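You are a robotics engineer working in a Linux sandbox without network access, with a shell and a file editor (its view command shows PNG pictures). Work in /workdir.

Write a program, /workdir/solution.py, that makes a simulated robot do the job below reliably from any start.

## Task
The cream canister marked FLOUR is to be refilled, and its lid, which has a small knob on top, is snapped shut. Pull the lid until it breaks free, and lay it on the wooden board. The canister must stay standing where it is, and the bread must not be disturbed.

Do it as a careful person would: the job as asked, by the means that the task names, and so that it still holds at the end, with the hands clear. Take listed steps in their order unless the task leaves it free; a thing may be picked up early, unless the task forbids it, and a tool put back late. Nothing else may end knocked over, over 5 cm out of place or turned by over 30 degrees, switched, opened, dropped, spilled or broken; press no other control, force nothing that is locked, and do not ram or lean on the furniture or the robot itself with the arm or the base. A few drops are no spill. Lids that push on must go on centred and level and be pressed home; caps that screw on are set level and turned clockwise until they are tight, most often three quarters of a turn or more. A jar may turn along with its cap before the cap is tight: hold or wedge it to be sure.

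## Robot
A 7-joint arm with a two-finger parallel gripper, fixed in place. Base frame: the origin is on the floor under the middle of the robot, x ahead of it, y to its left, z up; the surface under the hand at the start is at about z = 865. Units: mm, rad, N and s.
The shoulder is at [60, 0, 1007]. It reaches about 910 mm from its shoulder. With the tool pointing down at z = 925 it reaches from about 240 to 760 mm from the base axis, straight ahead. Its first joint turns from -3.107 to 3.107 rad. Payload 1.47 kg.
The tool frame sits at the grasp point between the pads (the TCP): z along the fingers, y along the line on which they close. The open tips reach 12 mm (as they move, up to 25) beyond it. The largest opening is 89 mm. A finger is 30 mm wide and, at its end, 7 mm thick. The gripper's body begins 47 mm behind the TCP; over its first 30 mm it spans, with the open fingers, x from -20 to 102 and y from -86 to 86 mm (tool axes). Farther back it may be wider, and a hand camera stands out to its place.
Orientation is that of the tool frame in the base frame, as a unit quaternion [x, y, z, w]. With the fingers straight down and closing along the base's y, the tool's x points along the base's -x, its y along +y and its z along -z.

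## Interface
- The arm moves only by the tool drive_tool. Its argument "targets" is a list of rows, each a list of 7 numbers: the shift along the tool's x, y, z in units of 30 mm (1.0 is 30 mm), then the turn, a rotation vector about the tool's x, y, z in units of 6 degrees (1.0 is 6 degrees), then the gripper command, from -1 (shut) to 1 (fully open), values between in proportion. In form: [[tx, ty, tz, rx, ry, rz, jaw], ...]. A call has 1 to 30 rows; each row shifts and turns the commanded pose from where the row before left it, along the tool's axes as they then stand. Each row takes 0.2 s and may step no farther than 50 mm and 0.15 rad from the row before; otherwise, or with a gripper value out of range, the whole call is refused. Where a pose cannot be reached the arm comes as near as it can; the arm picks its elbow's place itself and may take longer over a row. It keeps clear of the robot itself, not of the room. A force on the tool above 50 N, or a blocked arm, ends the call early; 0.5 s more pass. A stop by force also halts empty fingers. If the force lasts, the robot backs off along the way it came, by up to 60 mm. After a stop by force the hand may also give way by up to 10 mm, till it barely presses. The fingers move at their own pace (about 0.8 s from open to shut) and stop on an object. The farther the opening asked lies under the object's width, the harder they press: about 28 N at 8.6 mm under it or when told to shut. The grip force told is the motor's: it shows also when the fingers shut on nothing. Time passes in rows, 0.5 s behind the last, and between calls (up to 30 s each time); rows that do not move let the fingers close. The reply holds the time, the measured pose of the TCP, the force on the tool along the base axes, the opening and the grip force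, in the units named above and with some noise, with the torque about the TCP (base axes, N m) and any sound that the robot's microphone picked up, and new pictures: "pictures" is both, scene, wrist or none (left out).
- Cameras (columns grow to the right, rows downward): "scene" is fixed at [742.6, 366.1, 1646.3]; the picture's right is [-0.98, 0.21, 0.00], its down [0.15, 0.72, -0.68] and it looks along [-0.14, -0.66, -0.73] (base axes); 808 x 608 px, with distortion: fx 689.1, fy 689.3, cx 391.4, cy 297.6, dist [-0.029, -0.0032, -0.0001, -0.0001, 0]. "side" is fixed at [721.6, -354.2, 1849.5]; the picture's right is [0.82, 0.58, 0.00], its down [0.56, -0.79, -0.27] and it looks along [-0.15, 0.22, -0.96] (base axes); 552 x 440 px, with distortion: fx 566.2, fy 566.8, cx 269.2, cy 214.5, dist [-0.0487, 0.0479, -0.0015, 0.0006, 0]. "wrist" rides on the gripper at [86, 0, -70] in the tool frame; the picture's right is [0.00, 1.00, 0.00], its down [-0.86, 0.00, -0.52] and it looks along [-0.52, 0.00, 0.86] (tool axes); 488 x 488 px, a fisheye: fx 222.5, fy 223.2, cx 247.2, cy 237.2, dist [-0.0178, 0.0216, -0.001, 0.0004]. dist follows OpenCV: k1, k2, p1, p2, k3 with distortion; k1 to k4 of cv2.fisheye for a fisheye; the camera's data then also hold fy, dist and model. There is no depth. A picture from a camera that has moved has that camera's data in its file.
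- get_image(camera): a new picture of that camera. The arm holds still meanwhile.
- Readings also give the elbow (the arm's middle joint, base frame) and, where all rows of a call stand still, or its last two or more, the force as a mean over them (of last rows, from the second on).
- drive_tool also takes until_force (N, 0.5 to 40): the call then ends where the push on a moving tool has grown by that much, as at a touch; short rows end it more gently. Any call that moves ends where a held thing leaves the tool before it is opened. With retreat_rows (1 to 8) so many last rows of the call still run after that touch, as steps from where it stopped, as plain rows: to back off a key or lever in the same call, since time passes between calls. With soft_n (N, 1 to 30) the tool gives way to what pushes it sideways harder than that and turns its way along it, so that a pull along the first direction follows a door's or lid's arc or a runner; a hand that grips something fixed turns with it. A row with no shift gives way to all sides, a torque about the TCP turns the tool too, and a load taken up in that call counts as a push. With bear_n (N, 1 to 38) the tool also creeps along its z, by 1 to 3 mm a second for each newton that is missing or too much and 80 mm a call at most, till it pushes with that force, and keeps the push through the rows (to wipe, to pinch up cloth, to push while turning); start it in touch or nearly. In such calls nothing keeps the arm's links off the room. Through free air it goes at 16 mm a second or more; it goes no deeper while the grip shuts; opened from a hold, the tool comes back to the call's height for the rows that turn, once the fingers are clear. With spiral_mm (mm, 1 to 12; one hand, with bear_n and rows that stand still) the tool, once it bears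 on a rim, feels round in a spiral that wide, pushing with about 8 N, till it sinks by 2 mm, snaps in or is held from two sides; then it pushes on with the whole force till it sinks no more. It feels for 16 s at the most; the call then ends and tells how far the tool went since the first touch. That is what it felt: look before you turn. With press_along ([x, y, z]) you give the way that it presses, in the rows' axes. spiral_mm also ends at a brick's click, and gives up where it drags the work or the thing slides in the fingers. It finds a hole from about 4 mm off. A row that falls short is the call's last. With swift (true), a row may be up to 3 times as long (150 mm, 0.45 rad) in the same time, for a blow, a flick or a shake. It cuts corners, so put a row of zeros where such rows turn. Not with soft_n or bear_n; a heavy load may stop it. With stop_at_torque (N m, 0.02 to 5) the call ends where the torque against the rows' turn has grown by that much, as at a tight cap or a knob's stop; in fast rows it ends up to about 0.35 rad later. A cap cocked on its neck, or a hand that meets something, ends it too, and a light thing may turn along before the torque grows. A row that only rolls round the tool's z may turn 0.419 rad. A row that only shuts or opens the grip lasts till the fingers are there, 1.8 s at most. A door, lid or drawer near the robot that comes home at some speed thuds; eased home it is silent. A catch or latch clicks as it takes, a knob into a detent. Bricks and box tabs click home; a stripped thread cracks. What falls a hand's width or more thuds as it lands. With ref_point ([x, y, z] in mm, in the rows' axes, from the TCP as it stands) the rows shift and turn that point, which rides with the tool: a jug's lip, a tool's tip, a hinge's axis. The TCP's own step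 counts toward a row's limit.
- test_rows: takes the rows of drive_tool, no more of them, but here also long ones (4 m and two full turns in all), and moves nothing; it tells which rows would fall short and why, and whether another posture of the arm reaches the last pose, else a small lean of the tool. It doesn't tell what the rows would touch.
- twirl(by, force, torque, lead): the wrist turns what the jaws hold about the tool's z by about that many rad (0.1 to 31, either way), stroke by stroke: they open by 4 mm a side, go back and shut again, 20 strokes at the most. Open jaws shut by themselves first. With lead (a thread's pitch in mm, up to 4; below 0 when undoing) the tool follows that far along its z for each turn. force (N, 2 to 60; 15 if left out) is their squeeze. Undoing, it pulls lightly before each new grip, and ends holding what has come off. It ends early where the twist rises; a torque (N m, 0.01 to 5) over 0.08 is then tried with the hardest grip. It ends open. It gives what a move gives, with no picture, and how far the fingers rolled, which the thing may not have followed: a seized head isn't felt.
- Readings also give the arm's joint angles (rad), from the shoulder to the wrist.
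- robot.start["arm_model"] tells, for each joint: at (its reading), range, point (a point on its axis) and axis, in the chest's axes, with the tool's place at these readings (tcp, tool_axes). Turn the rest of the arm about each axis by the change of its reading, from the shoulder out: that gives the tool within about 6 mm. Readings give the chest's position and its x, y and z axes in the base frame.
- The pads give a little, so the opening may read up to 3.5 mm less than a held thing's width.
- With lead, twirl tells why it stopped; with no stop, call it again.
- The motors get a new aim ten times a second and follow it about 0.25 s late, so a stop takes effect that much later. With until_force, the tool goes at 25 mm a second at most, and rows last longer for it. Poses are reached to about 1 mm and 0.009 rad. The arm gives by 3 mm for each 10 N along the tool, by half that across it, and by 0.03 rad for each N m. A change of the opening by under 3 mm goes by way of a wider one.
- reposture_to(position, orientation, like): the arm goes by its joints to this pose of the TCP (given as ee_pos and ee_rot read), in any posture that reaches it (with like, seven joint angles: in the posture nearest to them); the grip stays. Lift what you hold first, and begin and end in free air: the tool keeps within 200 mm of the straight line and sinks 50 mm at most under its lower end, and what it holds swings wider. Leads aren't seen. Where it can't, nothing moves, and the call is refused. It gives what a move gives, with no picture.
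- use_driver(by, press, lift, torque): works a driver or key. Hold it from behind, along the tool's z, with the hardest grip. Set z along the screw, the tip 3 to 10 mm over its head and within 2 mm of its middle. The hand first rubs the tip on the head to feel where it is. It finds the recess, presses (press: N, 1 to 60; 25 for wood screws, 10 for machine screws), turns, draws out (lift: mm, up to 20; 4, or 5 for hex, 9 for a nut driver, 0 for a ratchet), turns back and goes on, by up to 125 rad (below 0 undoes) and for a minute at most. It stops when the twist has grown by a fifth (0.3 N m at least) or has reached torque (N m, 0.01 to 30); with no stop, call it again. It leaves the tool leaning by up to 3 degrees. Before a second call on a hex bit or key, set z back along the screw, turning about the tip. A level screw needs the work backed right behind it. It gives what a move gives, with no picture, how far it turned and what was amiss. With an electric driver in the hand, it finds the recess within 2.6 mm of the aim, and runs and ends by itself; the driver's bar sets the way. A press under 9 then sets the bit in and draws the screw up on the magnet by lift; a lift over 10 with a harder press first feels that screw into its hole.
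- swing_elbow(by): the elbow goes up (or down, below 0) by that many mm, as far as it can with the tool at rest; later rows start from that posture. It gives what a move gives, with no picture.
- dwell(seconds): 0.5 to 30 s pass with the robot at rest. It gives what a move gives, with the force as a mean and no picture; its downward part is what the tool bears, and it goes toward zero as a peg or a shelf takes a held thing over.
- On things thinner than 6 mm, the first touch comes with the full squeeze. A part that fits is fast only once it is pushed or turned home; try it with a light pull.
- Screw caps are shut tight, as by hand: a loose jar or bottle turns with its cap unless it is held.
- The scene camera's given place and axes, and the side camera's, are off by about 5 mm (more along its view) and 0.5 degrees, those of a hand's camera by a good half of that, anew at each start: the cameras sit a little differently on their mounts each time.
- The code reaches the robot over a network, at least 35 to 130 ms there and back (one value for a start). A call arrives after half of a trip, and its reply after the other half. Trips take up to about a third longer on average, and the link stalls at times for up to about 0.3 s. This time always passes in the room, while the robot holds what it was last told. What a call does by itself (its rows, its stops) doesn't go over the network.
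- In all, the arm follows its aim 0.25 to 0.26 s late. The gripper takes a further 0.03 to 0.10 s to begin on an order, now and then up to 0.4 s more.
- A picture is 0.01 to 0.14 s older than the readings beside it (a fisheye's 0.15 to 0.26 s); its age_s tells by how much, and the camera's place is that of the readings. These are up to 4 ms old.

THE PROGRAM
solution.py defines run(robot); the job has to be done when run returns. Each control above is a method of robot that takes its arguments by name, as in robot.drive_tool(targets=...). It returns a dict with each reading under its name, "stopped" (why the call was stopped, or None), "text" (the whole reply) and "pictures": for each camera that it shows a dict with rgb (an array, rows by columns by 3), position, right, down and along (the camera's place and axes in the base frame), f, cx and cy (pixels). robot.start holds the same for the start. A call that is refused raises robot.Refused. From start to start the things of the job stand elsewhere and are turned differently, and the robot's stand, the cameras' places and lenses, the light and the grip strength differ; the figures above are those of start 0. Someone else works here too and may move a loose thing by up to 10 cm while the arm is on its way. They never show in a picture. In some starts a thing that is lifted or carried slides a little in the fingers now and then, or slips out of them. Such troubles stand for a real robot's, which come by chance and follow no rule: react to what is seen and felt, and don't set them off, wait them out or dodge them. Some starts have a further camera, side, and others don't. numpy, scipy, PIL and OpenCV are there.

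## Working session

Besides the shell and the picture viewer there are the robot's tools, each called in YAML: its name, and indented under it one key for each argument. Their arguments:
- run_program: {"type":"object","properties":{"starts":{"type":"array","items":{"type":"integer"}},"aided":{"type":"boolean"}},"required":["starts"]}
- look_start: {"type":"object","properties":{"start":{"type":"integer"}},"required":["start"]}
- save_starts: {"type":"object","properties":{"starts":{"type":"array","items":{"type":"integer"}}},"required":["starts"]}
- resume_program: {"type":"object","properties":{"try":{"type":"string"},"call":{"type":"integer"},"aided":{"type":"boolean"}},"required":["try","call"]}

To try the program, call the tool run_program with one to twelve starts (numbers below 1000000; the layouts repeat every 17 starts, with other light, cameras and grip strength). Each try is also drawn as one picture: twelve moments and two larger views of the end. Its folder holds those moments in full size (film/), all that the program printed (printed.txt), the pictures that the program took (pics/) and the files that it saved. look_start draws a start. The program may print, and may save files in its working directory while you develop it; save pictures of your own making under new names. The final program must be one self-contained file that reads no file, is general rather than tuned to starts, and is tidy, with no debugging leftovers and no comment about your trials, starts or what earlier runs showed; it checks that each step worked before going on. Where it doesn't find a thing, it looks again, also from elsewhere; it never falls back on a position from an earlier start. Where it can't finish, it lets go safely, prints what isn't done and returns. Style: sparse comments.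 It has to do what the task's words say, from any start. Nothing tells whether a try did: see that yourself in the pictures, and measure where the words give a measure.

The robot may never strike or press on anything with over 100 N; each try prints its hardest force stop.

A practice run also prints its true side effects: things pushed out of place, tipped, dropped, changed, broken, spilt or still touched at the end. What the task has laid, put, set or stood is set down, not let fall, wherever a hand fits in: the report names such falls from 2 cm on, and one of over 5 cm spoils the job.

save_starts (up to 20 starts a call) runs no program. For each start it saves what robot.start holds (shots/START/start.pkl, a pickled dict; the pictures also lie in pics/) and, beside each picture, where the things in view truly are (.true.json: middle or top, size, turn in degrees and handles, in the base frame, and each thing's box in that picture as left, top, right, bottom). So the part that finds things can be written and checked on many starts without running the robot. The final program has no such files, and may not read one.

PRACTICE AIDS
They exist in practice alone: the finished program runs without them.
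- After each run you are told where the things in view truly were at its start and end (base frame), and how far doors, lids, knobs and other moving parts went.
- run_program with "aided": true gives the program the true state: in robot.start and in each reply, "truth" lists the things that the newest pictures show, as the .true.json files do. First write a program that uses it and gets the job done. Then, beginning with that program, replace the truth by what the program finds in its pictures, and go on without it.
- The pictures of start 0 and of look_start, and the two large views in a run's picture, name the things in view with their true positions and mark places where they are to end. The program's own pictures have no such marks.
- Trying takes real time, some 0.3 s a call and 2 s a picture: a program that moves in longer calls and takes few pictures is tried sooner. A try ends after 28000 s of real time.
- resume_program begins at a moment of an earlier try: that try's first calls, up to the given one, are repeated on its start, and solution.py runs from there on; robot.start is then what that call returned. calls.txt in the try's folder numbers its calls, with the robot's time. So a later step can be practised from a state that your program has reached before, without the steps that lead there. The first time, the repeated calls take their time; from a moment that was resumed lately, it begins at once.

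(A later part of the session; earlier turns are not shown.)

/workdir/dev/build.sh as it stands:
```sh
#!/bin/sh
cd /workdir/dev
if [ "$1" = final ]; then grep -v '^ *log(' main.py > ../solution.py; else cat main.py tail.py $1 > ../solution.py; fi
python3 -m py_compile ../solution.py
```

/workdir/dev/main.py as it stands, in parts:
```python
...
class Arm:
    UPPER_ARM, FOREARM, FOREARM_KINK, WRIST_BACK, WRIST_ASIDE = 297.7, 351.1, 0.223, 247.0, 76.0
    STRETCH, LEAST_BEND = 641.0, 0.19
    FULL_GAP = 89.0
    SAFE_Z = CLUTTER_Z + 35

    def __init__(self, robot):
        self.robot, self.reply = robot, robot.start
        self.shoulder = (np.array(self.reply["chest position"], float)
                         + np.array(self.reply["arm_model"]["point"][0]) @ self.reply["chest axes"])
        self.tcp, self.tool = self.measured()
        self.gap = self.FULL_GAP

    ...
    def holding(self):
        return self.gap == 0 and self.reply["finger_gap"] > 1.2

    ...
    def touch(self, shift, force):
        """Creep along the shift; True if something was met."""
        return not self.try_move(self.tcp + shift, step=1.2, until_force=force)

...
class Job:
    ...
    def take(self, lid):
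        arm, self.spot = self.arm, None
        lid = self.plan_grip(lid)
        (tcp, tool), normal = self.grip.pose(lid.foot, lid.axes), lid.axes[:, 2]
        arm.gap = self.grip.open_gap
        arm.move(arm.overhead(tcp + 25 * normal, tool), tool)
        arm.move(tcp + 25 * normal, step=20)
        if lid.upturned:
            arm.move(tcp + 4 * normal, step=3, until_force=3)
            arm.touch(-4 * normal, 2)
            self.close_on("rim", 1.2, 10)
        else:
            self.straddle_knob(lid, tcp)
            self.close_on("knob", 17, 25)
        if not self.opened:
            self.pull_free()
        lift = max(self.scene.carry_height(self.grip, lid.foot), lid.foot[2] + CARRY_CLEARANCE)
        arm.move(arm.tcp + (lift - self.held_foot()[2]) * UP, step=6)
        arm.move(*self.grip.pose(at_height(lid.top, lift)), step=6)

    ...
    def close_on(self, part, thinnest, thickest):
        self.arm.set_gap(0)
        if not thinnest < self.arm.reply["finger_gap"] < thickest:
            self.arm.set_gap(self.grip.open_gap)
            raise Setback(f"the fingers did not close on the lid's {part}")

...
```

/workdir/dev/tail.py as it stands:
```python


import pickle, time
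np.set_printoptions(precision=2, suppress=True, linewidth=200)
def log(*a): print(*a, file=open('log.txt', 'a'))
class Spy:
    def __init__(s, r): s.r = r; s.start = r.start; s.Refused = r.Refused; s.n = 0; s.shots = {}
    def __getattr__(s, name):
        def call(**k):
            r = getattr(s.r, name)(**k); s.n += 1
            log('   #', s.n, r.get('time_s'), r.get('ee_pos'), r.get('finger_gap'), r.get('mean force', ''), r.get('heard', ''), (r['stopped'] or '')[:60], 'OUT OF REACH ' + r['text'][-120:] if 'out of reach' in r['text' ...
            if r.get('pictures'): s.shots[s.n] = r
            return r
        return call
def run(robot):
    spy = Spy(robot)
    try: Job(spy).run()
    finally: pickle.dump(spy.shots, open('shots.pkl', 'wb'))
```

run_program:
  starts: [1,2,3,4,5,8]
  aided: true

```text
start 1: the program ran to its end; ended at 103 s after 55 calls; force stops 0; side effects: none; picture: runs/015_start1/film.png
truly, at the start (base frame, mm): canister middle [631.0, -338.0, 932.0], turned -108.0 degrees; board top [888.0, -72.0, 887.0], turned 90.0 degrees
truly, at the end (base frame, mm): canister middle [631.0, -338.0, 932.0], turned -108.0 degrees; board top [888.0, -72.0, 887.0], turned 90.0 degrees; lid middle [813.0, 58.0, 909.0], turned -123.0 degrees; bread roll middle [896.0, -12.0, 910.0]; toaster lever middle [851.0, 300.0, 991.0], slid to -0.0 (shut 0.0, open 76.0); wooden board middle [888.0, -72.0, 876.0], turned 90.0 degrees; toaster browning dial middle [742.0, 270.0, 903.0], turned to 100.0 degrees (shut 0.0, open 250.0); toaster middle [882.0, 300.0, 960.0], turned -90.0 degrees; slice of bread middle [872.0, -164.0, 894.0]; table light switch middle [1092.0, 0.0, 1199.0], turned to 8.0 degrees (shut -8.0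, open 8.0)
truly, parts that move: table light switch turns from -8 (shut) to 8 (open) degrees: 8 at the start, 8 to 8 on the way, 8 at the end; toaster lever slides from 0 (shut) to 76 (open) mm: -0 at the start, -0 to -0 on the way, -0 at the end; toaster browning dial turns from 0 (shut) to 250 (open) degrees: 100 at the start, 100 to 100 on the way, 100 at the end; toaster cancel button slides from 0 (shut) to 2 (open) mm: -0 at the start, -0 to -0 on the way, -0 at the end; kitchen scale tare button slides from 0 (shut) to 2 (open) mm: -0 at the start, -0 to -0 on the way, -0 at the end
drop at [ 630.   -280.75 1022.  ]
Setback: deliberate drop
lid False [630. -37. 887.] [ 0.02 -0.    1.  ] [([631.0, -36.0, 887.0], 0, array([0., 0., 1.]))]
lid False [812.  57. 909.] [-0.  0.  1.] [([813.0, 58.0, 909.0], 0, array([0., 0., 1.]))]
Done: the lid lies on the board, clear of the bread.

start 2: the program ran to its end; ended at 117 s after 60 calls; force stops 0; side effects: none; picture: runs/015_start2/film.png
truly, at the start (base frame, mm): canister middle [618.0, -207.0, 932.0], turned -93.0 degrees; board top [815.0, 9.0, 887.0], turned -91.0 degrees; lid middle [618.0, -207.0, 1008.0], turned -93.0 degrees
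truly, at the end (base frame, mm): canister middle [618.0, -207.0, 932.0], turned -93.0 degrees; board top [815.0, 9.0, 887.0], turned -91.0 degrees; bread roll middle [805.0, -51.0, 910.0]; table light switch middle [992.0, 0.0, 1199.0], turned to 8.0 degrees (shut -8.0, open 8.0); lid middle [886.0, -121.0, 909.0], turned 44.0 degrees; wooden board middle [815.0, 9.0, 876.0], turned -91.0 degrees; slice of bread middle [834.0, 100.0, 894.0]; toaster lever middle [751.0, 300.0, 991.0], slid to -0.0 (shut 0.0, open 76.0); toaster middle [782.0, 300.0, 960.0], turned -90.0 degrees; toaster browning dial middle [642.0, 270.0, 903.0], turned to 100.0 degrees (shut 0.0, open 250.0)
truly, parts that move: table light switch turns from -8 (shut) to 8 (open) degrees: 8 at the start, 8 to 8 on the way, 8 at the end; toaster lever slides from 0 (shut) to 76 (open) mm: -0 at the start, -0 to -0 on the way, -0 at the end; toaster browning dial turns from 0 (shut) to 250 (open) degrees: 100 at the start, 100 to 100 on the way, 100 at the end
drop at [ 696.28 -205.   1022.  ]
Setback: deliberate drop
lid True [ 807. -232.  892.] [-0.25  0.13  0.96] [([805.0, -233.0, 888.0], 164, array([ 0.29, -0.12, -1.  ]))]
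lid True [ 888. -119.  912.] [-0.04  0.01  1.  ] [([886.0, -121.0, 909.0], 180, array([ 0.  ,  0.  , -1.06]))]
Done: the lid lies on the board, clear of the bread.

start 3: the program ran to its end; ended at 107 s after 57 calls; force stops 0; side effects: none; picture: runs/015_start3/film.png
truly, at the start (base frame, mm): canister middle [543.0, -334.0, 932.0], turned 119.0 degrees; board top [820.0, -135.0, 887.0], turned 112.0 degrees; lid middle [543.0, -334.0, 1008.0], turned 119.0 degrees
truly, at the end (base frame, mm): canister middle [543.0, -334.0, 932.0], turned 119.0 degrees; board top [820.0, -135.0, 887.0], turned 112.0 degrees; lid middle [702.0, -41.0, 909.0], turned -180.0 degrees; bread roll middle [805.0, -76.0, 910.0]; toaster browning dial middle [692.0, 220.0, 903.0], turned to 100.0 degrees (shut 0.0, open 250.0); toaster lever middle [801.0, 250.0, 991.0], slid to -0.0 (shut 0.0, open 76.0); wooden board middle [820.0, -135.0, 876.0], turned 112.0 degrees; toaster middle [832.0, 250.0, 960.0], turned -90.0 degrees; toaster cancel button middle [695.0, 280.0, 903.0], slid to -0.0 (shut 0.0, open 2.0); slice of bread middle [838.0, -226.0, 894.0]; table light switch middle [1042.0, -50.0, 1199.0], turned to 8.0 degrees (shut -8.0, open 8.0); kitchen scale tare button middle [575.0, 401.0, 884.0], slid to -0.0 (shut 0.0, open 2.0)
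truly, parts that move: table light switch turns from -8 (shut) to 8 (open) degrees: 8 at the start, 8 to 8 on the way, 8 at the end; toaster lever slides from 0 (shut) to 76 (open) mm: -0 at the start, -0 to -0 on the way, -0 at the end; toaster browning dial turns from 0 (shut) to 250 (open) degrees: 100 at the start, 100 to 100 on the way, 100 at the end; toaster cancel button slides from 0 (shut) to 2 (open) mm: -0 at the start, -0 to -0 on the way, -0 at the end; kitchen scale tare button slides from 0 (shut) to 2 (open) mm: -0 at the start, -0 to -0 on the way, -0 at the end
drop at [ 594.88 -253.8  1022.  ]
Setback: deliberate drop
lid True [ 637. -161.  890.] [-0.48 -0.17  0.86] [([637.0, -161.0, 888.0], 149, array([ 0.47,  0.24, -0.88]))]
lid True [703. -41. 912.] [ 0.01 -0.05  1.  ] [([702.0, -41.0, 909.0], 180, array([ 0.  ,  0.  , -1.06]))]
Done: the lid lies on the board, clear of the bread.

start 4: the program ran to its end; ended at 118 s after 59 calls; force stops 0; side effects: none; picture: runs/015_start4/film.png
truly, at the start (base frame, mm): canister middle [684.0, -231.0, 932.0], turned -104.0 degrees; board top [776.0, 4.0, 887.0], turned -12.0 degrees
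truly, at the end (base frame, mm): canister middle [684.0, -231.0, 932.0], turned -104.0 degrees; board top [776.0, 4.0, 887.0], turned -12.0 degrees; bread roll middle [833.0, -16.0, 910.0]; lid middle [918.0, 52.0, 909.0], turned -100.0 degrees; table light switch middle [1042.0, 0.0, 1199.0], turned to 8.0 degrees (shut -8.0, open 8.0); wooden board middle [776.0, 4.0, 876.0], turned -12.0 degrees; slice of bread middle [690.0, 38.0, 894.0]; toaster lever middle [801.0, 300.0, 991.0], slid to -0.0 (shut 0.0, open 76.0); toaster middle [832.0, 300.0, 960.0], turned -90.0 degrees; toaster browning dial middle [692.0, 270.0, 903.0], turned to 100.0 degrees (shut 0.0, open 250.0); toaster cord middle [999.0, 396.0, 893.0]; toaster plug middle [1050.0, 430.0, 1020.0], turned -90.0 degrees
truly, parts that move: table light switch turns from -8 (shut) to 8 (open) degrees: 8 at the start, 8 to 8 on the way, 8 at the end; toaster lever slides from 0 (shut) to 76 (open) mm: -0 at the start, -0 to -0 on the way, -0 at the end; toaster browning dial turns from 0 (shut) to 250 (open) degrees: 100 at the start, 100 to 100 on the way, 100 at the end
drop at [920.   -13.76 963.  ]
Setback: deliberate drop
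lid False [933. -27. 919.] [ 0.3  -0.05  0.95] [([934.0, -29.0, 916.0], 19, array([ 0.29, -0.06,  1.  ]))]
lid False [918.  54. 910.] [-0.   -0.01  1.  ] [([918.0, 52.0, 909.0], 0, array([0., 0., 1.]))]
Done: the lid lies on the board, clear of the bread.

start 5: the program ran to its end; ended at 80 s after 39 calls; force stops 0; side effects: none; picture: runs/015_start5/film.png
truly, at the start (base frame, mm): canister middle [501.0, -342.0, 932.0], turned -101.0 degrees; board top [823.0, -106.0, 887.0], turned 93.0 degrees; lid middle [501.0, -342.0, 1008.0], turned -101.0 degrees
truly, at the end (base frame, mm): canister middle [501.0, -342.0, 932.0], turned -101.0 degrees; board top [823.0, -106.0, 887.0], turned 93.0 degrees; lid middle [740.0, 19.0, 909.0], turned -62.0 degrees; toaster lever middle [751.0, 200.0, 991.0], slid to -0.0 (shut 0.0, open 76.0); bread roll middle [827.0, -46.0, 910.0]; toaster middle [782.0, 200.0, 960.0], turned -90.0 degrees; toaster browning dial middle [642.0, 170.0, 903.0], turned to 100.0 degrees (shut 0.0, open 250.0); wooden board middle [823.0, -106.0, 876.0], turned 93.0 degrees; toaster cancel button middle [645.0, 230.0, 903.0], slid to -0.0 (shut 0.0, open 2.0); slice of bread middle [812.0, -198.0, 894.0]; table light switch middle [992.0, -100.0, 1199.0], turned to 8.0 degrees (shut -8.0, open 8.0); toaster cord middle [949.0, 295.0, 893.0]; kitchen scale tare button middle [525.0, 351.0, 884.0], slid to -0.0 (shut 0.0, open 2.0); toaster plug middle [1000.0, 330.0, 1020.0], turned -90.0 degrees
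truly, parts that move: table light switch turns from -8 (shut) to 8 (open) degrees: 8 at the start, 8 to 8 on the way, 8 at the end; toaster lever slides from 0 (shut) to 76 (open) mm: -0 at the start, -0 to -0 on the way, -0 at the end; toaster browning dial turns from 0 (shut) to 250 (open) degrees: 100 at the start, 100 to 100 on the way, 100 at the end; kitchen scale tare button slides from 0 (shut) to 2 (open) mm: -0 at the start, -0 to -0 on the way, -0 at the end; toaster cancel button slides from 0 (shut) to 2 (open) mm: -0 at the start, -0 to -0 on the way, -0 at the end
lid False [741.  20. 910.] [0.01 0.   1.  ] [([740.0, 19.0, 909.0], 0, array([0., 0., 1.]))]
Done: the lid lies on the board, clear of the bread.

start 8: the program ran to its end; ended at 88 s after 41 calls; force stops 0; side effects: none; picture: runs/015_start8/film.png
truly, at the start (base frame, mm): canister middle [605.0, -442.0, 932.0], turned 59.0 degrees; board top [759.0, -148.0, 887.0], turned -3.0 degrees
truly, at the end (base frame, mm): canister middle [605.0, -442.0, 932.0], turned 59.0 degrees; board top [759.0, -148.0, 887.0], turned -3.0 degrees; table light switch middle [992.0, -100.0, 1199.0], turned to 8.0 degrees (shut -8.0, open 8.0); lid middle [891.0, -81.0, 909.0], turned 92.0 degrees; bread roll middle [819.0, -160.0, 910.0]; wooden board middle [759.0, -148.0, 876.0], turned -3.0 degrees; slice of bread middle [669.0, -127.0, 894.0]; toaster lever middle [751.0, 200.0, 991.0], slid to -0.0 (shut 0.0, open 76.0); toaster middle [782.0, 200.0, 960.0], turned -90.0 degrees; toaster browning dial middle [642.0, 170.0, 903.0], turned to 100.0 degrees (shut 0.0, open 250.0); toaster cord middle [949.0, 295.0, 893.0]; toaster plug middle [1000.0, 330.0, 1020.0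], turned -90.0 degrees
truly, parts that move: table light switch turns from -8 (shut) to 8 (open) degrees: 8 at the start, 8 to 8 on the way, 8 at the end; toaster lever slides from 0 (shut) to 76 (open) mm: -0 at the start, -0 to -0 on the way, -0 at the end; toaster browning dial turns from 0 (shut) to 250 (open) degrees: 100 at the start, 100 to 100 on the way, 100 at the end; kitchen scale tare button slides from 0 (shut) to 2 (open) mm: -0 at the start, -0 to -0 on the way, -0 at the end
lid False [891. -80. 910.] [-0.01  0.02  1.  ] [([891.0, -81.0, 909.0], 0, array([0., 0., 1.]))]
Done: the lid lies on the board, clear of the bread.
```

```bash
cd /workdir/runs; for s in 2 3; do echo == $s; awk '/^grip/{n++} n>=2' 015_start$s/log.txt | grep -v '^route\|^fits' | head -22 | cut -c1-120; grep '^fits' 015_start$s/log.txt | tail -6 | python3 -c "
import sys
for l in sys.stdin: print(sorted([f[1] for f in eval(l[5:])])[::-1][:7])"; done; grep '^grip\|^down\|^touch' 015_start4/log.txt
```

```text
== 2
grip [ 40. -30.] -1 [-0.13 -0.25]
   # 35 68.5 [825.3, -183.3, 1101.7] 19.8     
   # 36 70.7 [826.4, -184.6, 959.8] 19.8     
   # 37 72.9 [831.9, -187.3, 939.4] 19.8     
   # 38 74.3 [833.1, -187.5, 935.0] 19.8     
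   # 39 76.2 [833.2, -187.8, 935.2] 1.6 [0.26, -0.51, 0.43]    
   # 40 78.2 [833.3, -186.8, 974.9] 1.6     
   # 41 79.4 [838.7, -189.5, 972.7] 1.6     
spot [ 890. -120.  887.] 0.0 49.197193634653786 9.554750173494341
   # 42 80.3 [838.9, -189.7, 972.8] 1.6 [-0.23, 0.15, -0.78]    
   # 43 82.1 [813.6, -177.0, 972.2] 1.6     
   # 44 84.4 [813.5, -177.0, 972.1] 1.6 [-0.04, 0.13, -0.65]    PIC
match [1. 1. 1.] 37 38 684
   # 45 87.9 [891.9, -66.7, 971.7] 1.6     
   # 46 88.9 [891.7, -66.6, 972.4] 1.6 [0.2, 0.07, -0.68]    PIC
match [1. 1. 1.] 0 31 565
   # 47 93.6 [893.9, -66.1, 952.6] 1.6   stopped in row 20: the force on the tool changed by as much   
down [ 0.88 -0.23  3.72]
   # 48 95.2 [893.3, -64.7, 950.1] 1.6     
down [ 0.  0. -2.]
   # 49 97.7 [893.3, -65.0, 950.5] 19.9 [-0.19, 0.11, 0.22]    
   # 50 99.1 [893.3, -65.0, 950.4] 19.9 [-0.03, -0.07, -0.13]    
[]
[1.0, 0.99, 0.99, 0.97, 0.8, 0.74, 0.64]
[0.99, 0.99, 0.99, 0.99, 0.31, 0.26, 0.26]
[]
[1.0, 1.0, 1.0, 1.0, 0.81, 0.64, 0.62]
[0.9, 0.9, 0.89, 0.89, 0.34, 0.32, 0.32]
== 3
grip [0. 0.] -1 [ 0.18 -0.51]
   # 35 66.9 [617.1, -120.1, 1100.8] 20.0     
   # 36 69.0 [616.5, -120.6, 958.5] 20.0     
   # 37 71.2 [627.1, -116.9, 940.5] 20.0     
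   # 38 72.6 [628.4, -116.4, 936.8] 20.0     
   # 39 74.3 [628.3, -116.8, 936.6] 4.0 [0.02, -0.31, 0.03]    
   # 40 76.5 [629.6, -116.1, 979.9] 4.0     
   # 41 78.2 [643.2, -112.3, 967.8] 4.0     
spot [702.5 -42.5 887. ] 0.0 49.65850944391718 8.774534097406061
   # 42 80.5 [643.2, -112.1, 967.7] 4.0 [-0.09, -0.11, -0.74]    PIC
match [1. 1. 1.] 30 43 3
   # 43 83.9 [705.9, 11.4, 967.2] 4.0     
   # 44 84.8 [705.8, 11.3, 967.1] 4.0 [0.04, 0.24, -0.75]    PIC
match [0.98 1.   1.  ] 44 26 0
   # 45 89.3 [705.6, 12.0, 946.9] 4.0   stopped in row 19: the force on the tool changed by as much   
down [-0.45  0.62  1.94]
   # 46 90.9 [705.6, 11.6, 946.8] 20.0 [0.05, 0.28, -0.04]    
   # 47 92.2 [705.6, 11.6, 946.8] 20.0 [-0.02, 0.02, 0.05]    
   # 48 93.4 [704.9, 11.0, 972.0] 20.0     
   # 49 95.3 [675.5, 10.6, 1100.8] 20.0     
   # 50 97.6 [567.5, -136.7, 1285.8] 88.9     
   # 51 98.6 [567.6, -136.7, 1285.7] 88.9 [-0.07, 0.2, -0.06]    PIC
[]
[0.92, 0.92, 0.92, 0.92, 0.65, 0.65, 0.65]
[0.84, 0.84, 0.84]
[]
[0.96, 0.94, 0.94, 0.93, 0.72, 0.62, 0.6]
[0.89, 0.84, 0.84, 0.8]
grip [45.  0.] 0 [ 0. -0.]
touch -0.3930534568310122
grip [50.  0.] 0 [ 0.05 -0.  ]
touch -6.233730470468996
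down [-0.69  0.29  9.99]
down [0.01 0.19 1.49]
```

View /workdir/runs/015_start3/film.png

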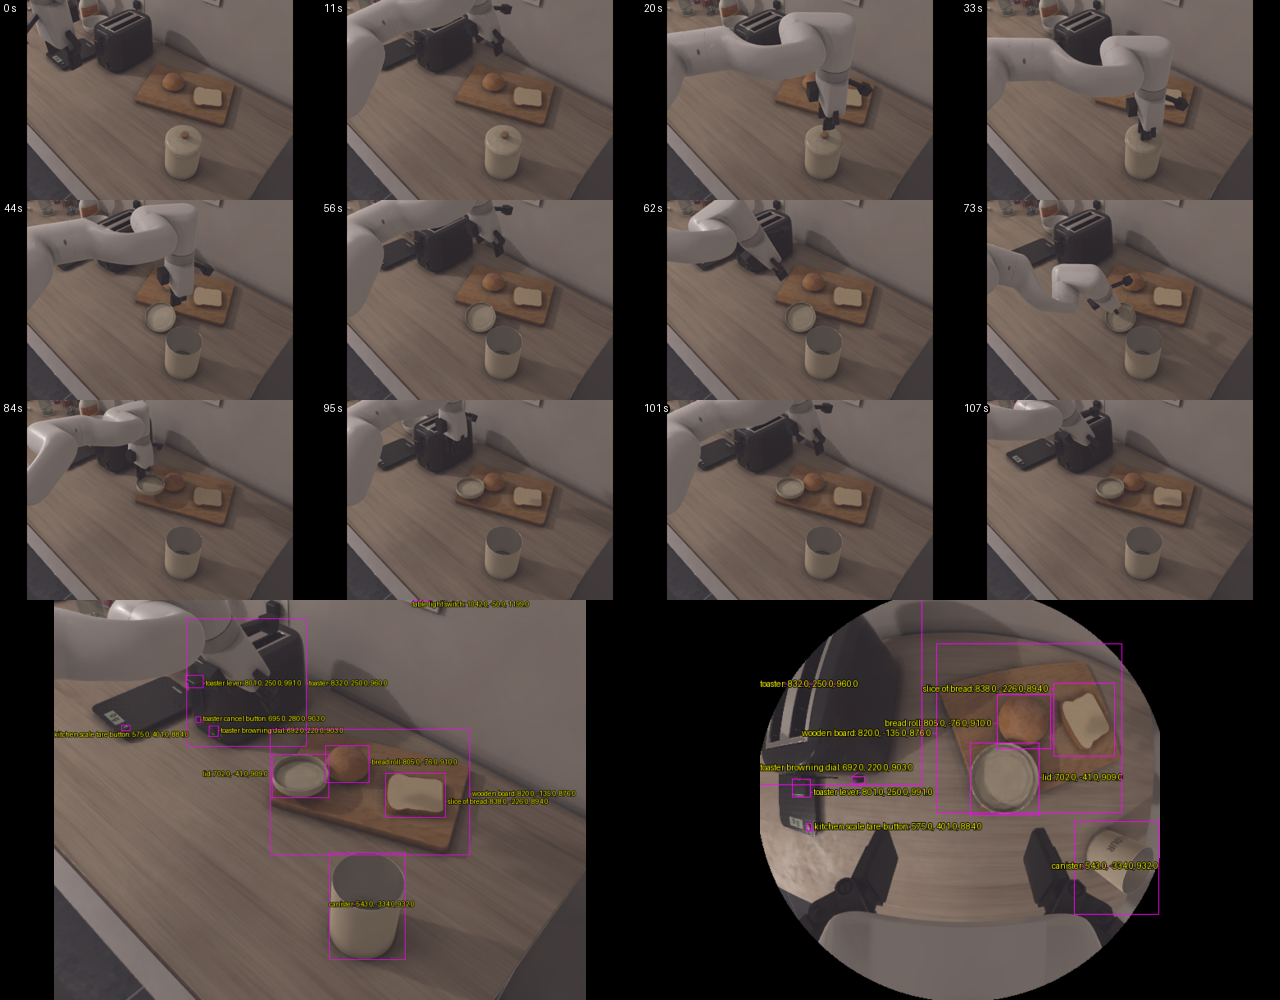

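```bash
cd /workdir/runs; cat 01[0235]_*/log.txt | grep -oP '^   # \d+ [\d.]+ \[.*?\] \K-?[\d.]+' | awk '$1<10' | sort -n | uniq -c | tr '\n' ';'; cd ../dev; python3 - <<'E'
s=open('main.py').read()
s=s.replace('''self.reply["finger_gap"] > 1.2''','''self.reply["finger_gap"] > self.EMPTY_GAP''')
s=s.replace('    FULL_GAP = 89.0\n','    FULL_GAP, EMPTY_GAP = 89.0, 0.7\n')
s=s.replace('''            arm.touch(-4 * normal, 2)
            self.close_on("rim", 1.2, 10)''','''            arm.touch(-6 * normal, 2)
            self.close_on("rim", Arm.EMPTY_GAP, 10)''')
open('main.py','w').write(s)
E
./build.sh drop.py
```

```text
     14 0.0;      6 0.1;      4 0.2;      6 0.3;     10 1.6;      7 4.0;
```

run_program:
  starts: [0,6,9,10,11,12,13,14,16]
  aided: true

```text
start 0: the program ran to its end; ended at 119 s after 61 calls; force stops 0; side effects: none; picture: runs/016_start0/film.png
truly, at the start (base frame, mm): canister middle [565.0, -348.0, 932.0], turned 58.0 degrees; board top [766.0, -77.0, 887.0], turned -7.0 degrees; lid middle [565.0, -348.0, 1008.0], turned 58.0 degrees; slice of bread middle [677.0, -49.0, 894.0]
truly, at the end (base frame, mm): canister middle [565.0, -348.0, 932.0], turned 58.0 degrees; board top [766.0, -77.0, 887.0], turned -7.0 degrees; toaster lever middle [801.0, 200.0, 991.0], slid to -0.0 (shut 0.0, open 76.0); lid middle [907.0, -20.0, 909.0], turned -84.0 degrees; toaster middle [832.0, 200.0, 960.0], turned -90.0 degrees; bread roll middle [825.0, -93.0, 910.0]; wooden board middle [766.0, -77.0, 876.0], turned -7.0 degrees; toaster browning dial middle [692.0, 170.0, 903.0], turned to 100.0 degrees (shut 0.0, open 250.0); slice of bread middle [677.0, -49.0, 894.0]; toaster plug middle [1050.0, 330.0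, 1020.0], turned -90.0 degrees; toaster cord middle [999.0, 295.0, 893.0]
truly, parts that move: toaster lever slides from 0 (shut) to 76 (open) mm: -0 at the start, -0 to -0 on the way, -0 at the end; toaster browning dial turns from 0 (shut) to 250 (open) degrees: 100 at the start, 100 to 100 on the way, 100 at the end
drop at [ 620.66 -322.05 1022.  ]
Setback: deliberate drop
lid True [ 703. -299.  891.] [-0.51 -0.08  0.86] [([705.0, -299.0, 888.0], 149, array([ 0.53,  0.06, -0.88]))]
lid True [906. -20. 912.] [-0.   -0.01  1.  ] [([907.0, -20.0, 909.0], 180, array([ 0.  ,  0.  , -1.06]))]
Done: the lid lies on the board, clear of the bread.

start 6: the program ran to its end; ended at 110 s after 58 calls; force stops 0; side effects: none; picture: runs/016_start6/film.png
truly, at the start (base frame, mm): canister middle [541.0, -388.0, 932.0], turned -99.0 degrees; board top [800.0, -146.0, 887.0], turned -96.0 degrees
truly, at the end (base frame, mm): canister middle [541.0, -388.0, 932.0], turned -99.0 degrees; board top [800.0, -146.0, 887.0], turned -96.0 degrees; bread roll middle [785.0, -205.0, 910.0]; lid middle [861.0, -279.0, 909.0], turned -88.0 degrees; wooden board middle [800.0, -146.0, 876.0], turned -96.0 degrees; slice of bread middle [826.0, -57.0, 894.0]
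truly, parts that move: toaster lever slides from 0 (shut) to 76 (open) mm: -0 at the start, -0 to -0 on the way, -0 at the end; toaster browning dial turns from 0 (shut) to 250 (open) degrees: 100 at the start, 100 to 100 on the way, 100 at the end
drop at [ 587.65 -390.   1022.  ]
Setback: deliberate drop
lid True [ 823. -426.  891.] [-0.05 -0.02  1.  ] [([821.0, -427.0, 887.0], 180, array([ 0.  ,  0.  , -1.06]))]
lid True [ 862. -279.  912.] [-0.03  0.01  1.  ] [([861.0, -279.0, 909.0], 180, array([ 0.  ,  0.  , -1.06]))]
Done: the lid lies on the board, clear of the bread.

start 9: the program ran to its end; ended at 124 s after 63 calls; force stops 0; side effects: none; picture: runs/016_start9/film.png
truly, at the start (base frame, mm): canister middle [519.0, -286.0, 932.0], turned -170.0 degrees; board top [767.0, 4.0, 887.0], turned 6.0 degrees; lid middle [519.0, -286.0, 1008.0], turned -170.0 degrees
truly, at the end (base frame, mm): canister middle [519.0, -287.0, 932.0], turned -170.0 degrees; board top [767.0, 4.0, 887.0], turned 6.0 degrees; toaster lever middle [751.0, 300.0, 991.0], slid to -0.0 (shut 0.0, open 76.0); lid middle [886.0, 95.0, 909.0], turned -119.0 degrees; toaster middle [782.0, 300.0, 960.0], turned -90.0 degrees; bread roll middle [828.0, 2.0, 910.0]; table light switch middle [992.0, 0.0, 1199.0], turned to 8.0 degrees (shut -8.0, open 8.0); wooden board middle [767.0, 4.0, 876.0], turned 6.0 degrees; slice of bread middle [674.0, 11.0, 894.0]; toaster plug middle [1000.0, 430.0, 1020.0], turned -90.0 degrees; toaster cord middle [949.0, 395.0, 893.0]
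truly, parts that move: table light switch turns from -8 (shut) to 8 (open) degrees: 8 at the start, 8 to 8 on the way, 8 at the end; toaster lever slides from 0 (shut) to 76 (open) mm: -0 at the start, -0 to -0 on the way, -0 at the end; toaster browning dial turns from 0 (shut) to 250 (open) degrees: 100 at the start, 100 to 100 on the way, 100 at the end; toaster cancel button slides from 0 (shut) to 2 (open) mm: -0 at the start, -0 to -0 on the way, -0 at the end; kitchen scale tare button slides from 0 (shut) to 2 (open) mm: -0 at the start, -0 to -0 on the way, -0 at the end
drop at [ 520.   -214.05 1022.  ]
Setback: deliberate drop
lid True [ 524. -107.  890.] [0.16 0.47 0.87] [([523.0, -108.0, 888.0], 149, array([-0.18, -0.53, -0.88]))]
lid True [886.  96. 912.] [ 0.   -0.02  1.  ] [([886.0, 95.0, 909.0], 180, array([ 0.  ,  0.  , -1.06]))]
Done: the lid lies on the board, clear of the bread.

start 10: the program ran to its end; ended at 144 s after 79 calls; force stops 0; side effects: none; picture: runs/016_start10/film.png
truly, at the start (base frame, mm): canister middle [679.0, -275.0, 932.0], turned -97.0 degrees; board top [727.0, -19.0, 887.0], turned 177.0 degrees; lid middle [679.0, -275.0, 1008.0], turned -97.0 degrees
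truly, at the end (base frame, mm): canister middle [679.0, -275.0, 932.0], turned -97.0 degrees; board top [727.0, -19.0, 887.0], turned 177.0 degrees; lid middle [593.0, -88.0, 909.0], turned 133.0 degrees; bread roll middle [667.0, -8.0, 910.0]; wooden board middle [727.0, -19.0, 876.0], turned 177.0 degrees; toaster browning dial middle [692.0, 220.0, 903.0], turned to 100.0 degrees (shut 0.0, open 250.0); slice of bread middle [817.0, -40.0, 894.0]; toaster lever middle [801.0, 250.0, 991.0], slid to -0.0 (shut 0.0, open 76.0); toaster cancel button middle [695.0, 280.0, 903.0], slid to -0.0 (shut 0.0, open 2.0); toaster middle [832.0, 250.0, 960.0], turned -90.0 degrees
truly, parts that move: toaster lever slides from 0 (shut) to 76 (open) mm: -0 at the start, -0 to -0 on the way, -0 at the end; toaster browning dial turns from 0 (shut) to 250 (open) degrees: 100 at the start, 100 to 100 on the way, 100 at the end; table light switch turns from -8 (shut) to 8 (open) degrees: 8 at the start, 8 to 8 on the way, 8 at the end; toaster cancel button slides from 0 (shut) to 2 (open) mm: -0 at the start, -0 to -0 on the way, -0 at the end; kitchen scale tare button slides from 0 (shut) to 2 (open) mm: -0 at the start, -0 to -0 on the way, -0 at the end
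drop at [ 645.76 -217.43 1022.  ]
Setback: deliberate drop
lid True [ 596. -175.  890.] [ 0.23 -0.44  0.87] [([594.0, -175.0, 888.0], 149, array([-0.24,  0.47, -0.88]))]
Setback: stopped in row 8: the held thing left the tool; the commanded pose is now the measured one
lid True [ 605. -172.  890.] [-0.44 -0.25  0.86] [([604.0, -172.0, 888.0], 149, array([ 0.41,  0.29, -0.88]))]
lid True [594. -88. 912.] [-0.01  0.04  1.  ] [([593.0, -88.0, 909.0], 180, array([ 0.  ,  0.  , -1.06]))]
Done: the lid lies on the board, clear of the bread.

start 11: the program ran to its end; ended at 118 s after 59 calls; force stops 0; side effects: none; picture: runs/016_start11/film.png
truly, at the start (base frame, mm): canister middle [767.0, -297.0, 932.0], turned -121.0 degrees; board top [788.0, -37.0, 887.0], turned 177.0 degrees; lid middle [767.0, -297.0, 1008.0], turned -121.0 degrees; bread roll middle [728.0, -26.0, 910.0]
truly, at the end (base frame, mm): canister middle [767.0, -297.0, 932.0], turned -121.0 degrees; board top [788.0, -37.0, 887.0], turned 177.0 degrees; lid middle [656.0, -103.0, 909.0], turned -157.0 degrees; bread roll middle [728.0, -26.0, 910.0]; wooden board middle [788.0, -37.0, 876.0], turned 177.0 degrees; toaster browning dial middle [692.0, 170.0, 903.0], turned to 100.0 degrees (shut 0.0, open 250.0); toaster lever middle [801.0, 200.0, 991.0], slid to -0.0 (shut 0.0, open 76.0); slice of bread middle [878.0, -58.0, 894.0]; toaster middle [832.0, 200.0, 960.0], turned -90.0 degrees; kitchen scale tare button middle [575.0, 351.0, 884.0], slid to -0.0 (shut 0.0, open 2.0)
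truly, parts that move: toaster lever slides from 0 (shut) to 76 (open) mm: -0 at the start, -0 to -0 on the way, -0 at the end; toaster browning dial turns from 0 (shut) to 250 (open) degrees: 100 at the start, 100 to 100 on the way, 100 at the end; table light switch turns from -8 (shut) to 8 (open) degrees: 8 at the start, 8 to 8 on the way, 8 at the end; toaster cancel button slides from 0 (shut) to 2 (open) mm: -0 at the start, -0 to -0 on the way, -0 at the end; kitchen scale tare button slides from 0 (shut) to 2 (open) mm: -0 at the start, -0 to -0 on the way, -0 at the end
drop at [ 704.05 -239.01 1022.  ]
Setback: deliberate drop
lid True [ 649. -199.  887.] [ 0.25 -0.42  0.87] [([648.0, -199.0, 888.0], 149, array([-0.24,  0.47, -0.88]))]
lid True [ 657. -102.  912.] [ 0.02 -0.04  1.  ] [([656.0, -103.0, 909.0], 180, array([ 0.  ,  0.  , -1.06]))]
Done: the lid lies on the board, clear of the bread.

start 12: the program ran to its end; ended at 143 s after 78 calls; force stops 0; side effects: none; picture: runs/016_start12/film.png
truly, at the start (base frame, mm): canister middle [781.0, -239.0, 932.0], turned -86.0 degrees; board top [722.0, 21.0, 887.0], turned 4.0 degrees; slice of bread middle [630.0, 30.0, 894.0]
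truly, at the end (base frame, mm): canister middle [781.0, -239.0, 932.0], turned -86.0 degrees; board top [722.0, 21.0, 887.0], turned 4.0 degrees; lid middle [844.0, 104.0, 909.0], turned 141.0 degrees; bread roll middle [783.0, 17.0, 910.0]; toaster lever middle [851.0, 300.0, 991.0], slid to -0.0 (shut 0.0, open 76.0); wooden board middle [722.0, 21.0, 876.0], turned 4.0 degrees; toaster middle [882.0, 300.0, 960.0], turned -90.0 degrees; toaster browning dial middle [742.0, 270.0, 903.0], turned to 100.0 degrees (shut 0.0, open 250.0); slice of bread middle [630.0, 30.0, 894.0]; dial middle [900.0, 445.0, 913.0], turned to 0.0 degrees (shut 0.0, open 355.0); toaster cord middle [1049.0, 395.0, 893.0]; kitchen scale tare button middle [625.0, 451.0, 884.0], slid to -0.0 (shut 0.0, open 2.0)
truly, parts that move: toaster browning dial turns from 0 (shut) to 250 (open) degrees: 100 at the start, 100 to 100 on the way, 100 at the end; toaster lever slides from 0 (shut) to 76 (open) mm: -0 at the start, -0 to -0 on the way, -0 at the end; toaster cancel button slides from 0 (shut) to 2 (open) mm: -0 at the start, -0 to -0 on the way, -0 at the end; kitchen scale tare button slides from 0 (shut) to 2 (open) mm: -0 at the start, -0 to -0 on the way, -0 at the end; dial turns from 0 (shut) to 355 (open) degrees: 0 at the start, 0 to 0 on the way, 0 at the end
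drop at [ 734.47 -217.23 1022.  ]
Setback: deliberate drop
lid False [ 423. -102.  890.] [ 0. -0.  1.] [([422.0, -102.0, 887.0], 0, array([0., 0., 1.]))]
Setback: stopped in row 8: the held thing left the tool; the commanded pose is now the measured one
lid False [ 425. -101.  889.] [0.01 0.   1.  ] [([423.0, -101.0, 887.0], 0, array([0., 0., 1.]))]
lid False [846. 105. 911.] [-0.    0.01  1.  ] [([844.0, 104.0, 909.0], 0, array([0., 0., 1.]))]
Done: the lid lies on the board, clear of the bread.

start 13: the program ran to its end; ended at 104 s after 59 calls; force stops 0; side effects: none; picture: runs/016_start13/film.png
truly, at the start (base frame, mm): canister middle [706.0, -416.0, 932.0], turned -146.0 degrees; board top [775.0, -104.0, 887.0], turned -117.0 degrees
truly, at the end (base frame, mm): canister middle [706.0, -416.0, 932.0], turned -146.0 degrees; board top [775.0, -104.0, 887.0], turned -117.0 degrees; bread roll middle [740.0, -149.0, 910.0]; lid middle [811.0, -251.0, 909.0], turned 112.0 degrees; wooden board middle [775.0, -104.0, 876.0], turned -117.0 degrees; slice of bread middle [831.0, -30.0, 894.0]; table light switch middle [1042.0, -50.0, 1199.0], turned to 8.0 degrees (shut -8.0, open 8.0); toaster lever middle [801.0, 250.0, 991.0], slid to -0.0 (shut 0.0, open 76.0)
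truly, parts that move: table light switch turns from -8 (shut) to 8 (open) degrees: 8 at the start, 8 to 8 on the way, 8 at the end; toaster lever slides from 0 (shut) to 76 (open) mm: -0 at the start, -0 to -0 on the way, -0 at the end; toaster browning dial turns from 0 (shut) to 250 (open) degrees: 100 at the start, 100 to 100 on the way, 100 at the end
drop at [ 732.79 -359.43 1022.  ]
Setback: deliberate drop
lid True [ 810. -251.  910.] [ 0.55 -0.26  0.8 ] [([811.0, -251.0, 909.0], 142, array([-0.59,  0.29, -0.82]))]
Setback: the hand cannot get at the lid
lid True [ 810. -250.  911.] [ 0.55 -0.27  0.79] [([811.0, -251.0, 909.0], 142, array([-0.59,  0.29, -0.82]))]
Setback: the hand cannot get at the lid
lid True [ 810. -250.  911.] [ 0.55 -0.27  0.79] [([811.0, -251.0, 909.0], 142, array([-0.59,  0.29, -0.82]))]
Setback: the hand cannot get at the lid
Not done: laying the lid on the board (the hand cannot get at the lid).

start 14: the program ran to its end; ended at 116 s after 58 calls; force stops 0; side effects: none; picture: runs/016_start14/film.png
truly, at the start (base frame, mm): canister middle [731.0, -334.0, 932.0], turned -100.0 degrees; board top [631.0, -81.0, 887.0], turned 7.0 degrees; slice of bread middle [538.0, -77.0, 894.0]; wooden board middle [631.0, -81.0, 876.0], turned 7.0 degrees; bread roll middle [692.0, -81.0, 910.0]
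truly, at the end (base frame, mm): canister middle [731.0, -334.0, 932.0], turned -100.0 degrees; board top [631.0, -81.0, 887.0], turned 7.0 degrees; bread roll middle [692.0, -81.0, 910.0]; lid middle [786.0, -131.0, 909.0], turned 117.0 degrees; wooden board middle [631.0, -81.0, 876.0], turned 7.0 degrees; slice of bread middle [538.0, -77.0, 894.0]; toaster lever middle [801.0, 200.0, 991.0], slid to -0.0 (shut 0.0, open 76.0); toaster browning dial middle [692.0, 170.0, 903.0], turned to 100.0 degrees (shut 0.0, open 250.0); toaster middle [832.0, 200.0, 960.0], turned -90.0 degrees; table light switch middle [1042.0, -100.0, 1199.0], turned to 8.0 degrees (shut -8.0, open 8.0); toaster cancel button middle [695.0, 230.0, 903.0], slid to -0.0 (shut 0.0, open 2.0)
truly, parts that move: toaster browning dial turns from 0 (shut) to 250 (open) degrees: 100 at the start, 100 to 100 on the way, 100 at the end; toaster lever slides from 0 (shut) to 76 (open) mm: -0 at the start, -0 to -0 on the way, -0 at the end; toaster cancel button slides from 0 (shut) to 2 (open) mm: -0 at the start, -0 to -0 on the way, -0 at the end; table light switch turns from -8 (shut) to 8 (open) degrees: 8 at the start, 8 to 8 on the way, 8 at the end
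drop at [ 748.85 -297.29 1022.  ]
Setback: deliberate drop
lid True [ 797. -240.  890.] [-0.03 -0.49  0.87] [([796.0, -241.0, 888.0], 149, array([ 0.  ,  0.53, -0.88]))]
lid True [ 786. -131.  911.] [-0.03  0.05  1.  ] [([786.0, -131.0, 909.0], 180, array([ 0.  ,  0.  , -1.06]))]
Done: the lid lies on the board, clear of the bread.

start 16: the program ran to its end; ended at 141 s after 70 calls; force stops 0; side effects: none; picture: runs/016_start16/film.png
truly, at the start (base frame, mm): canister middle [686.0, -258.0, 932.0], turned 178.0 degrees; board top [735.0, -30.0, 887.0], turned -2.0 degrees
truly, at the end (base frame, mm): canister middle [686.0, -258.0, 932.0], turned 178.0 degrees; board top [735.0, -30.0, 887.0], turned -2.0 degrees; lid middle [868.0, -119.0, 909.0], turned 89.0 degrees; table light switch middle [1042.0, -100.0, 1199.0], turned to 8.0 degrees (shut -8.0, open 8.0); bread roll middle [795.0, -40.0, 910.0]; wooden board middle [735.0, -30.0, 876.0], turned -2.0 degrees; toaster lever middle [801.0, 200.0, 991.0], slid to -0.0 (shut 0.0, open 76.0); toaster middle [832.0, 200.0, 960.0], turned -90.0 degrees; slice of bread middle [644.0, -11.0, 894.0]; toaster browning dial middle [692.0, 170.0, 903.0], turned to 100.0 degrees (shut 0.0, open 250.0); toaster cord middle [999.0, 295.0, 893.0]; toaster plug middle [1050.0, 330.0, 1020.0], turned -90.0 degrees; dial middle [850.0, 345.0, 913.0], turned to 0.0 degrees (shut 0.0, open 355.0)
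truly, parts that move: toaster lever slides from 0 (shut) to 76 (open) mm: -0 at the start, -0 to -0 on the way, -0 at the end; toaster browning dial turns from 0 (shut) to 250 (open) degrees: 100 at the start, 100 to 100 on the way, 100 at the end; dial turns from 0 (shut) to 355 (open) degrees: 0 at the start, 0 to 0 on the way, 0 at the end; table light switch turns from -8 (shut) to 8 (open) degrees: 8 at the start, 8 to 8 on the way, 8 at the end
drop at [ 707.53 -247.79 1022.  ]
Setback: deliberate drop
lid True [ 848. -189.  889.] [ 0.11 -0.49  0.87] [([847.0, -189.0, 888.0], 149, array([-0.12,  0.53, -0.88]))]
Setback: the lid met nothing to lie on
Setback: the lid met nothing to lie on
Setback: the lid met nothing to lie on
Not done: laying the lid on the board (the lid met nothing to lie on).
```

```bash
cd /workdir/runs; for s in 10 12; do echo == $s; awk '/^grip/{n++} n==2' 016_start$s/log.txt | grep -v '^route\|^fits' | head -12 | cut -c1-110; done; echo == 16;  awk '/^grip/{n++} n==2' 016_start16/log.txt | grep -v '^route\|^fits\|^match' | sed -n '1p;5,8p;12,15p;34,42p' | cut -c1-110
```

```text
== 10
grip [30.  0.] -1 [0.46 0.24]
   # 35 64.2 [627.1, -154.6, 1100.5] 19.8     
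   # 36 66.2 [626.8, -155.6, 967.9] 19.8     
   # 37 68.2 [622.3, -146.0, 948.7] 19.8     
   # 38 69.8 [620.5, -144.1, 944.0] 19.8     
   # 39 71.6 [620.6, -144.1, 943.8] 2.0 [-0.11, 0.03, 0.01]    
   # 40 73.8 [619.5, -144.9, 988.8] 2.0     
   # 41 75.4 [613.7, -130.3, 972.1] 2.0     
spot [595. -85. 887.] 14.999999999999998 47.82237142390866 9.312009316642417
   # 42 77.6 [614.7, -129.3, 1048.0] 0.0   stopped in row 8: the held thing left the tool; the commande  
   # 43 79.0 [613.8, -130.2, 1047.2] 0.0 [-0.23, -0.15, -0.24]    
   # 44 81.0 [613.8, -130.1, 1047.2] 20.2 [-0.2, 0.09, 0.03]    
== 12
grip [30.  0.] 0 [0. 0.]
   # 33 59.5 [420.4, -100.2, 1102.2] 36.0     
   # 34 61.6 [420.3, -100.6, 948.7] 36.0     
   # 35 62.6 [420.5, -100.4, 949.2] 36.0 [-0.05, -0.28, 0.07]    PIC
knob [ 422.5  -101.88] [ 423.38 -102.38  906.52]
   # 36 64.0 [421.2, -100.5, 932.0] 36.0     
   # 37 66.8 [422.3, -101.0, 919.8] 36.0   stopped in row 11: the force on the tool changed by as much   
touch -3.904944103593607
   # 38 67.6 [420.9, -101.3, 921.4] 25.2     
   # 39 69.2 [421.0, -101.4, 921.7] 21.3 [0.08, 0.07, 0.54]    
   # 40 71.2 [422.3, -100.7, 953.0] 0.0   stopped in row 8: the held thing left the tool; the commande  
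   # 41 72.5 [422.1, -100.7, 952.6] 0.0 [0.06, 0.21, 0.0]    
== 16
grip [45.  0.] -1 [0.51 0.11]
   # 40 70.9 [858.9, -160.2, 946.7] 19.5     
   # 41 72.7 [858.9, -160.2, 946.2] 2.3 [0.23, -0.25, -0.19]    
   # 42 74.9 [858.5, -160.0, 991.6] 2.3     
   # 43 76.7 [856.8, -143.4, 969.2] 2.3     
   # 46 82.7 [872.0, -63.6, 969.9] 2.3 [-0.14, -0.14, -0.6]    PIC
   # 47 88.1 [872.3, -62.5, 943.9] 2.3     
   # 48 89.5 [872.2, -62.4, 943.6] 2.3 [0.67, 1.63, 2.55]    
   # 49 90.7 [871.4, -63.4, 967.2] 2.3     
   # 66 135.2 [871.8, -62.8, 943.8] 2.3   stopped in row 12: the force on the tool changed by as much   
   # 67 136.8 [871.8, -62.9, 943.8] 20.0 [0.11, 0.0, 0.16]    
   # 68 138.2 [871.8, -62.9, 943.8] 20.0 [-0.01, -0.05, -0.04]    
   # 69 139.4 [871.3, -62.5, 968.5] 20.0     
   # 70 141.4 [871.2, -62.8, 1100.1] 20.0     
```

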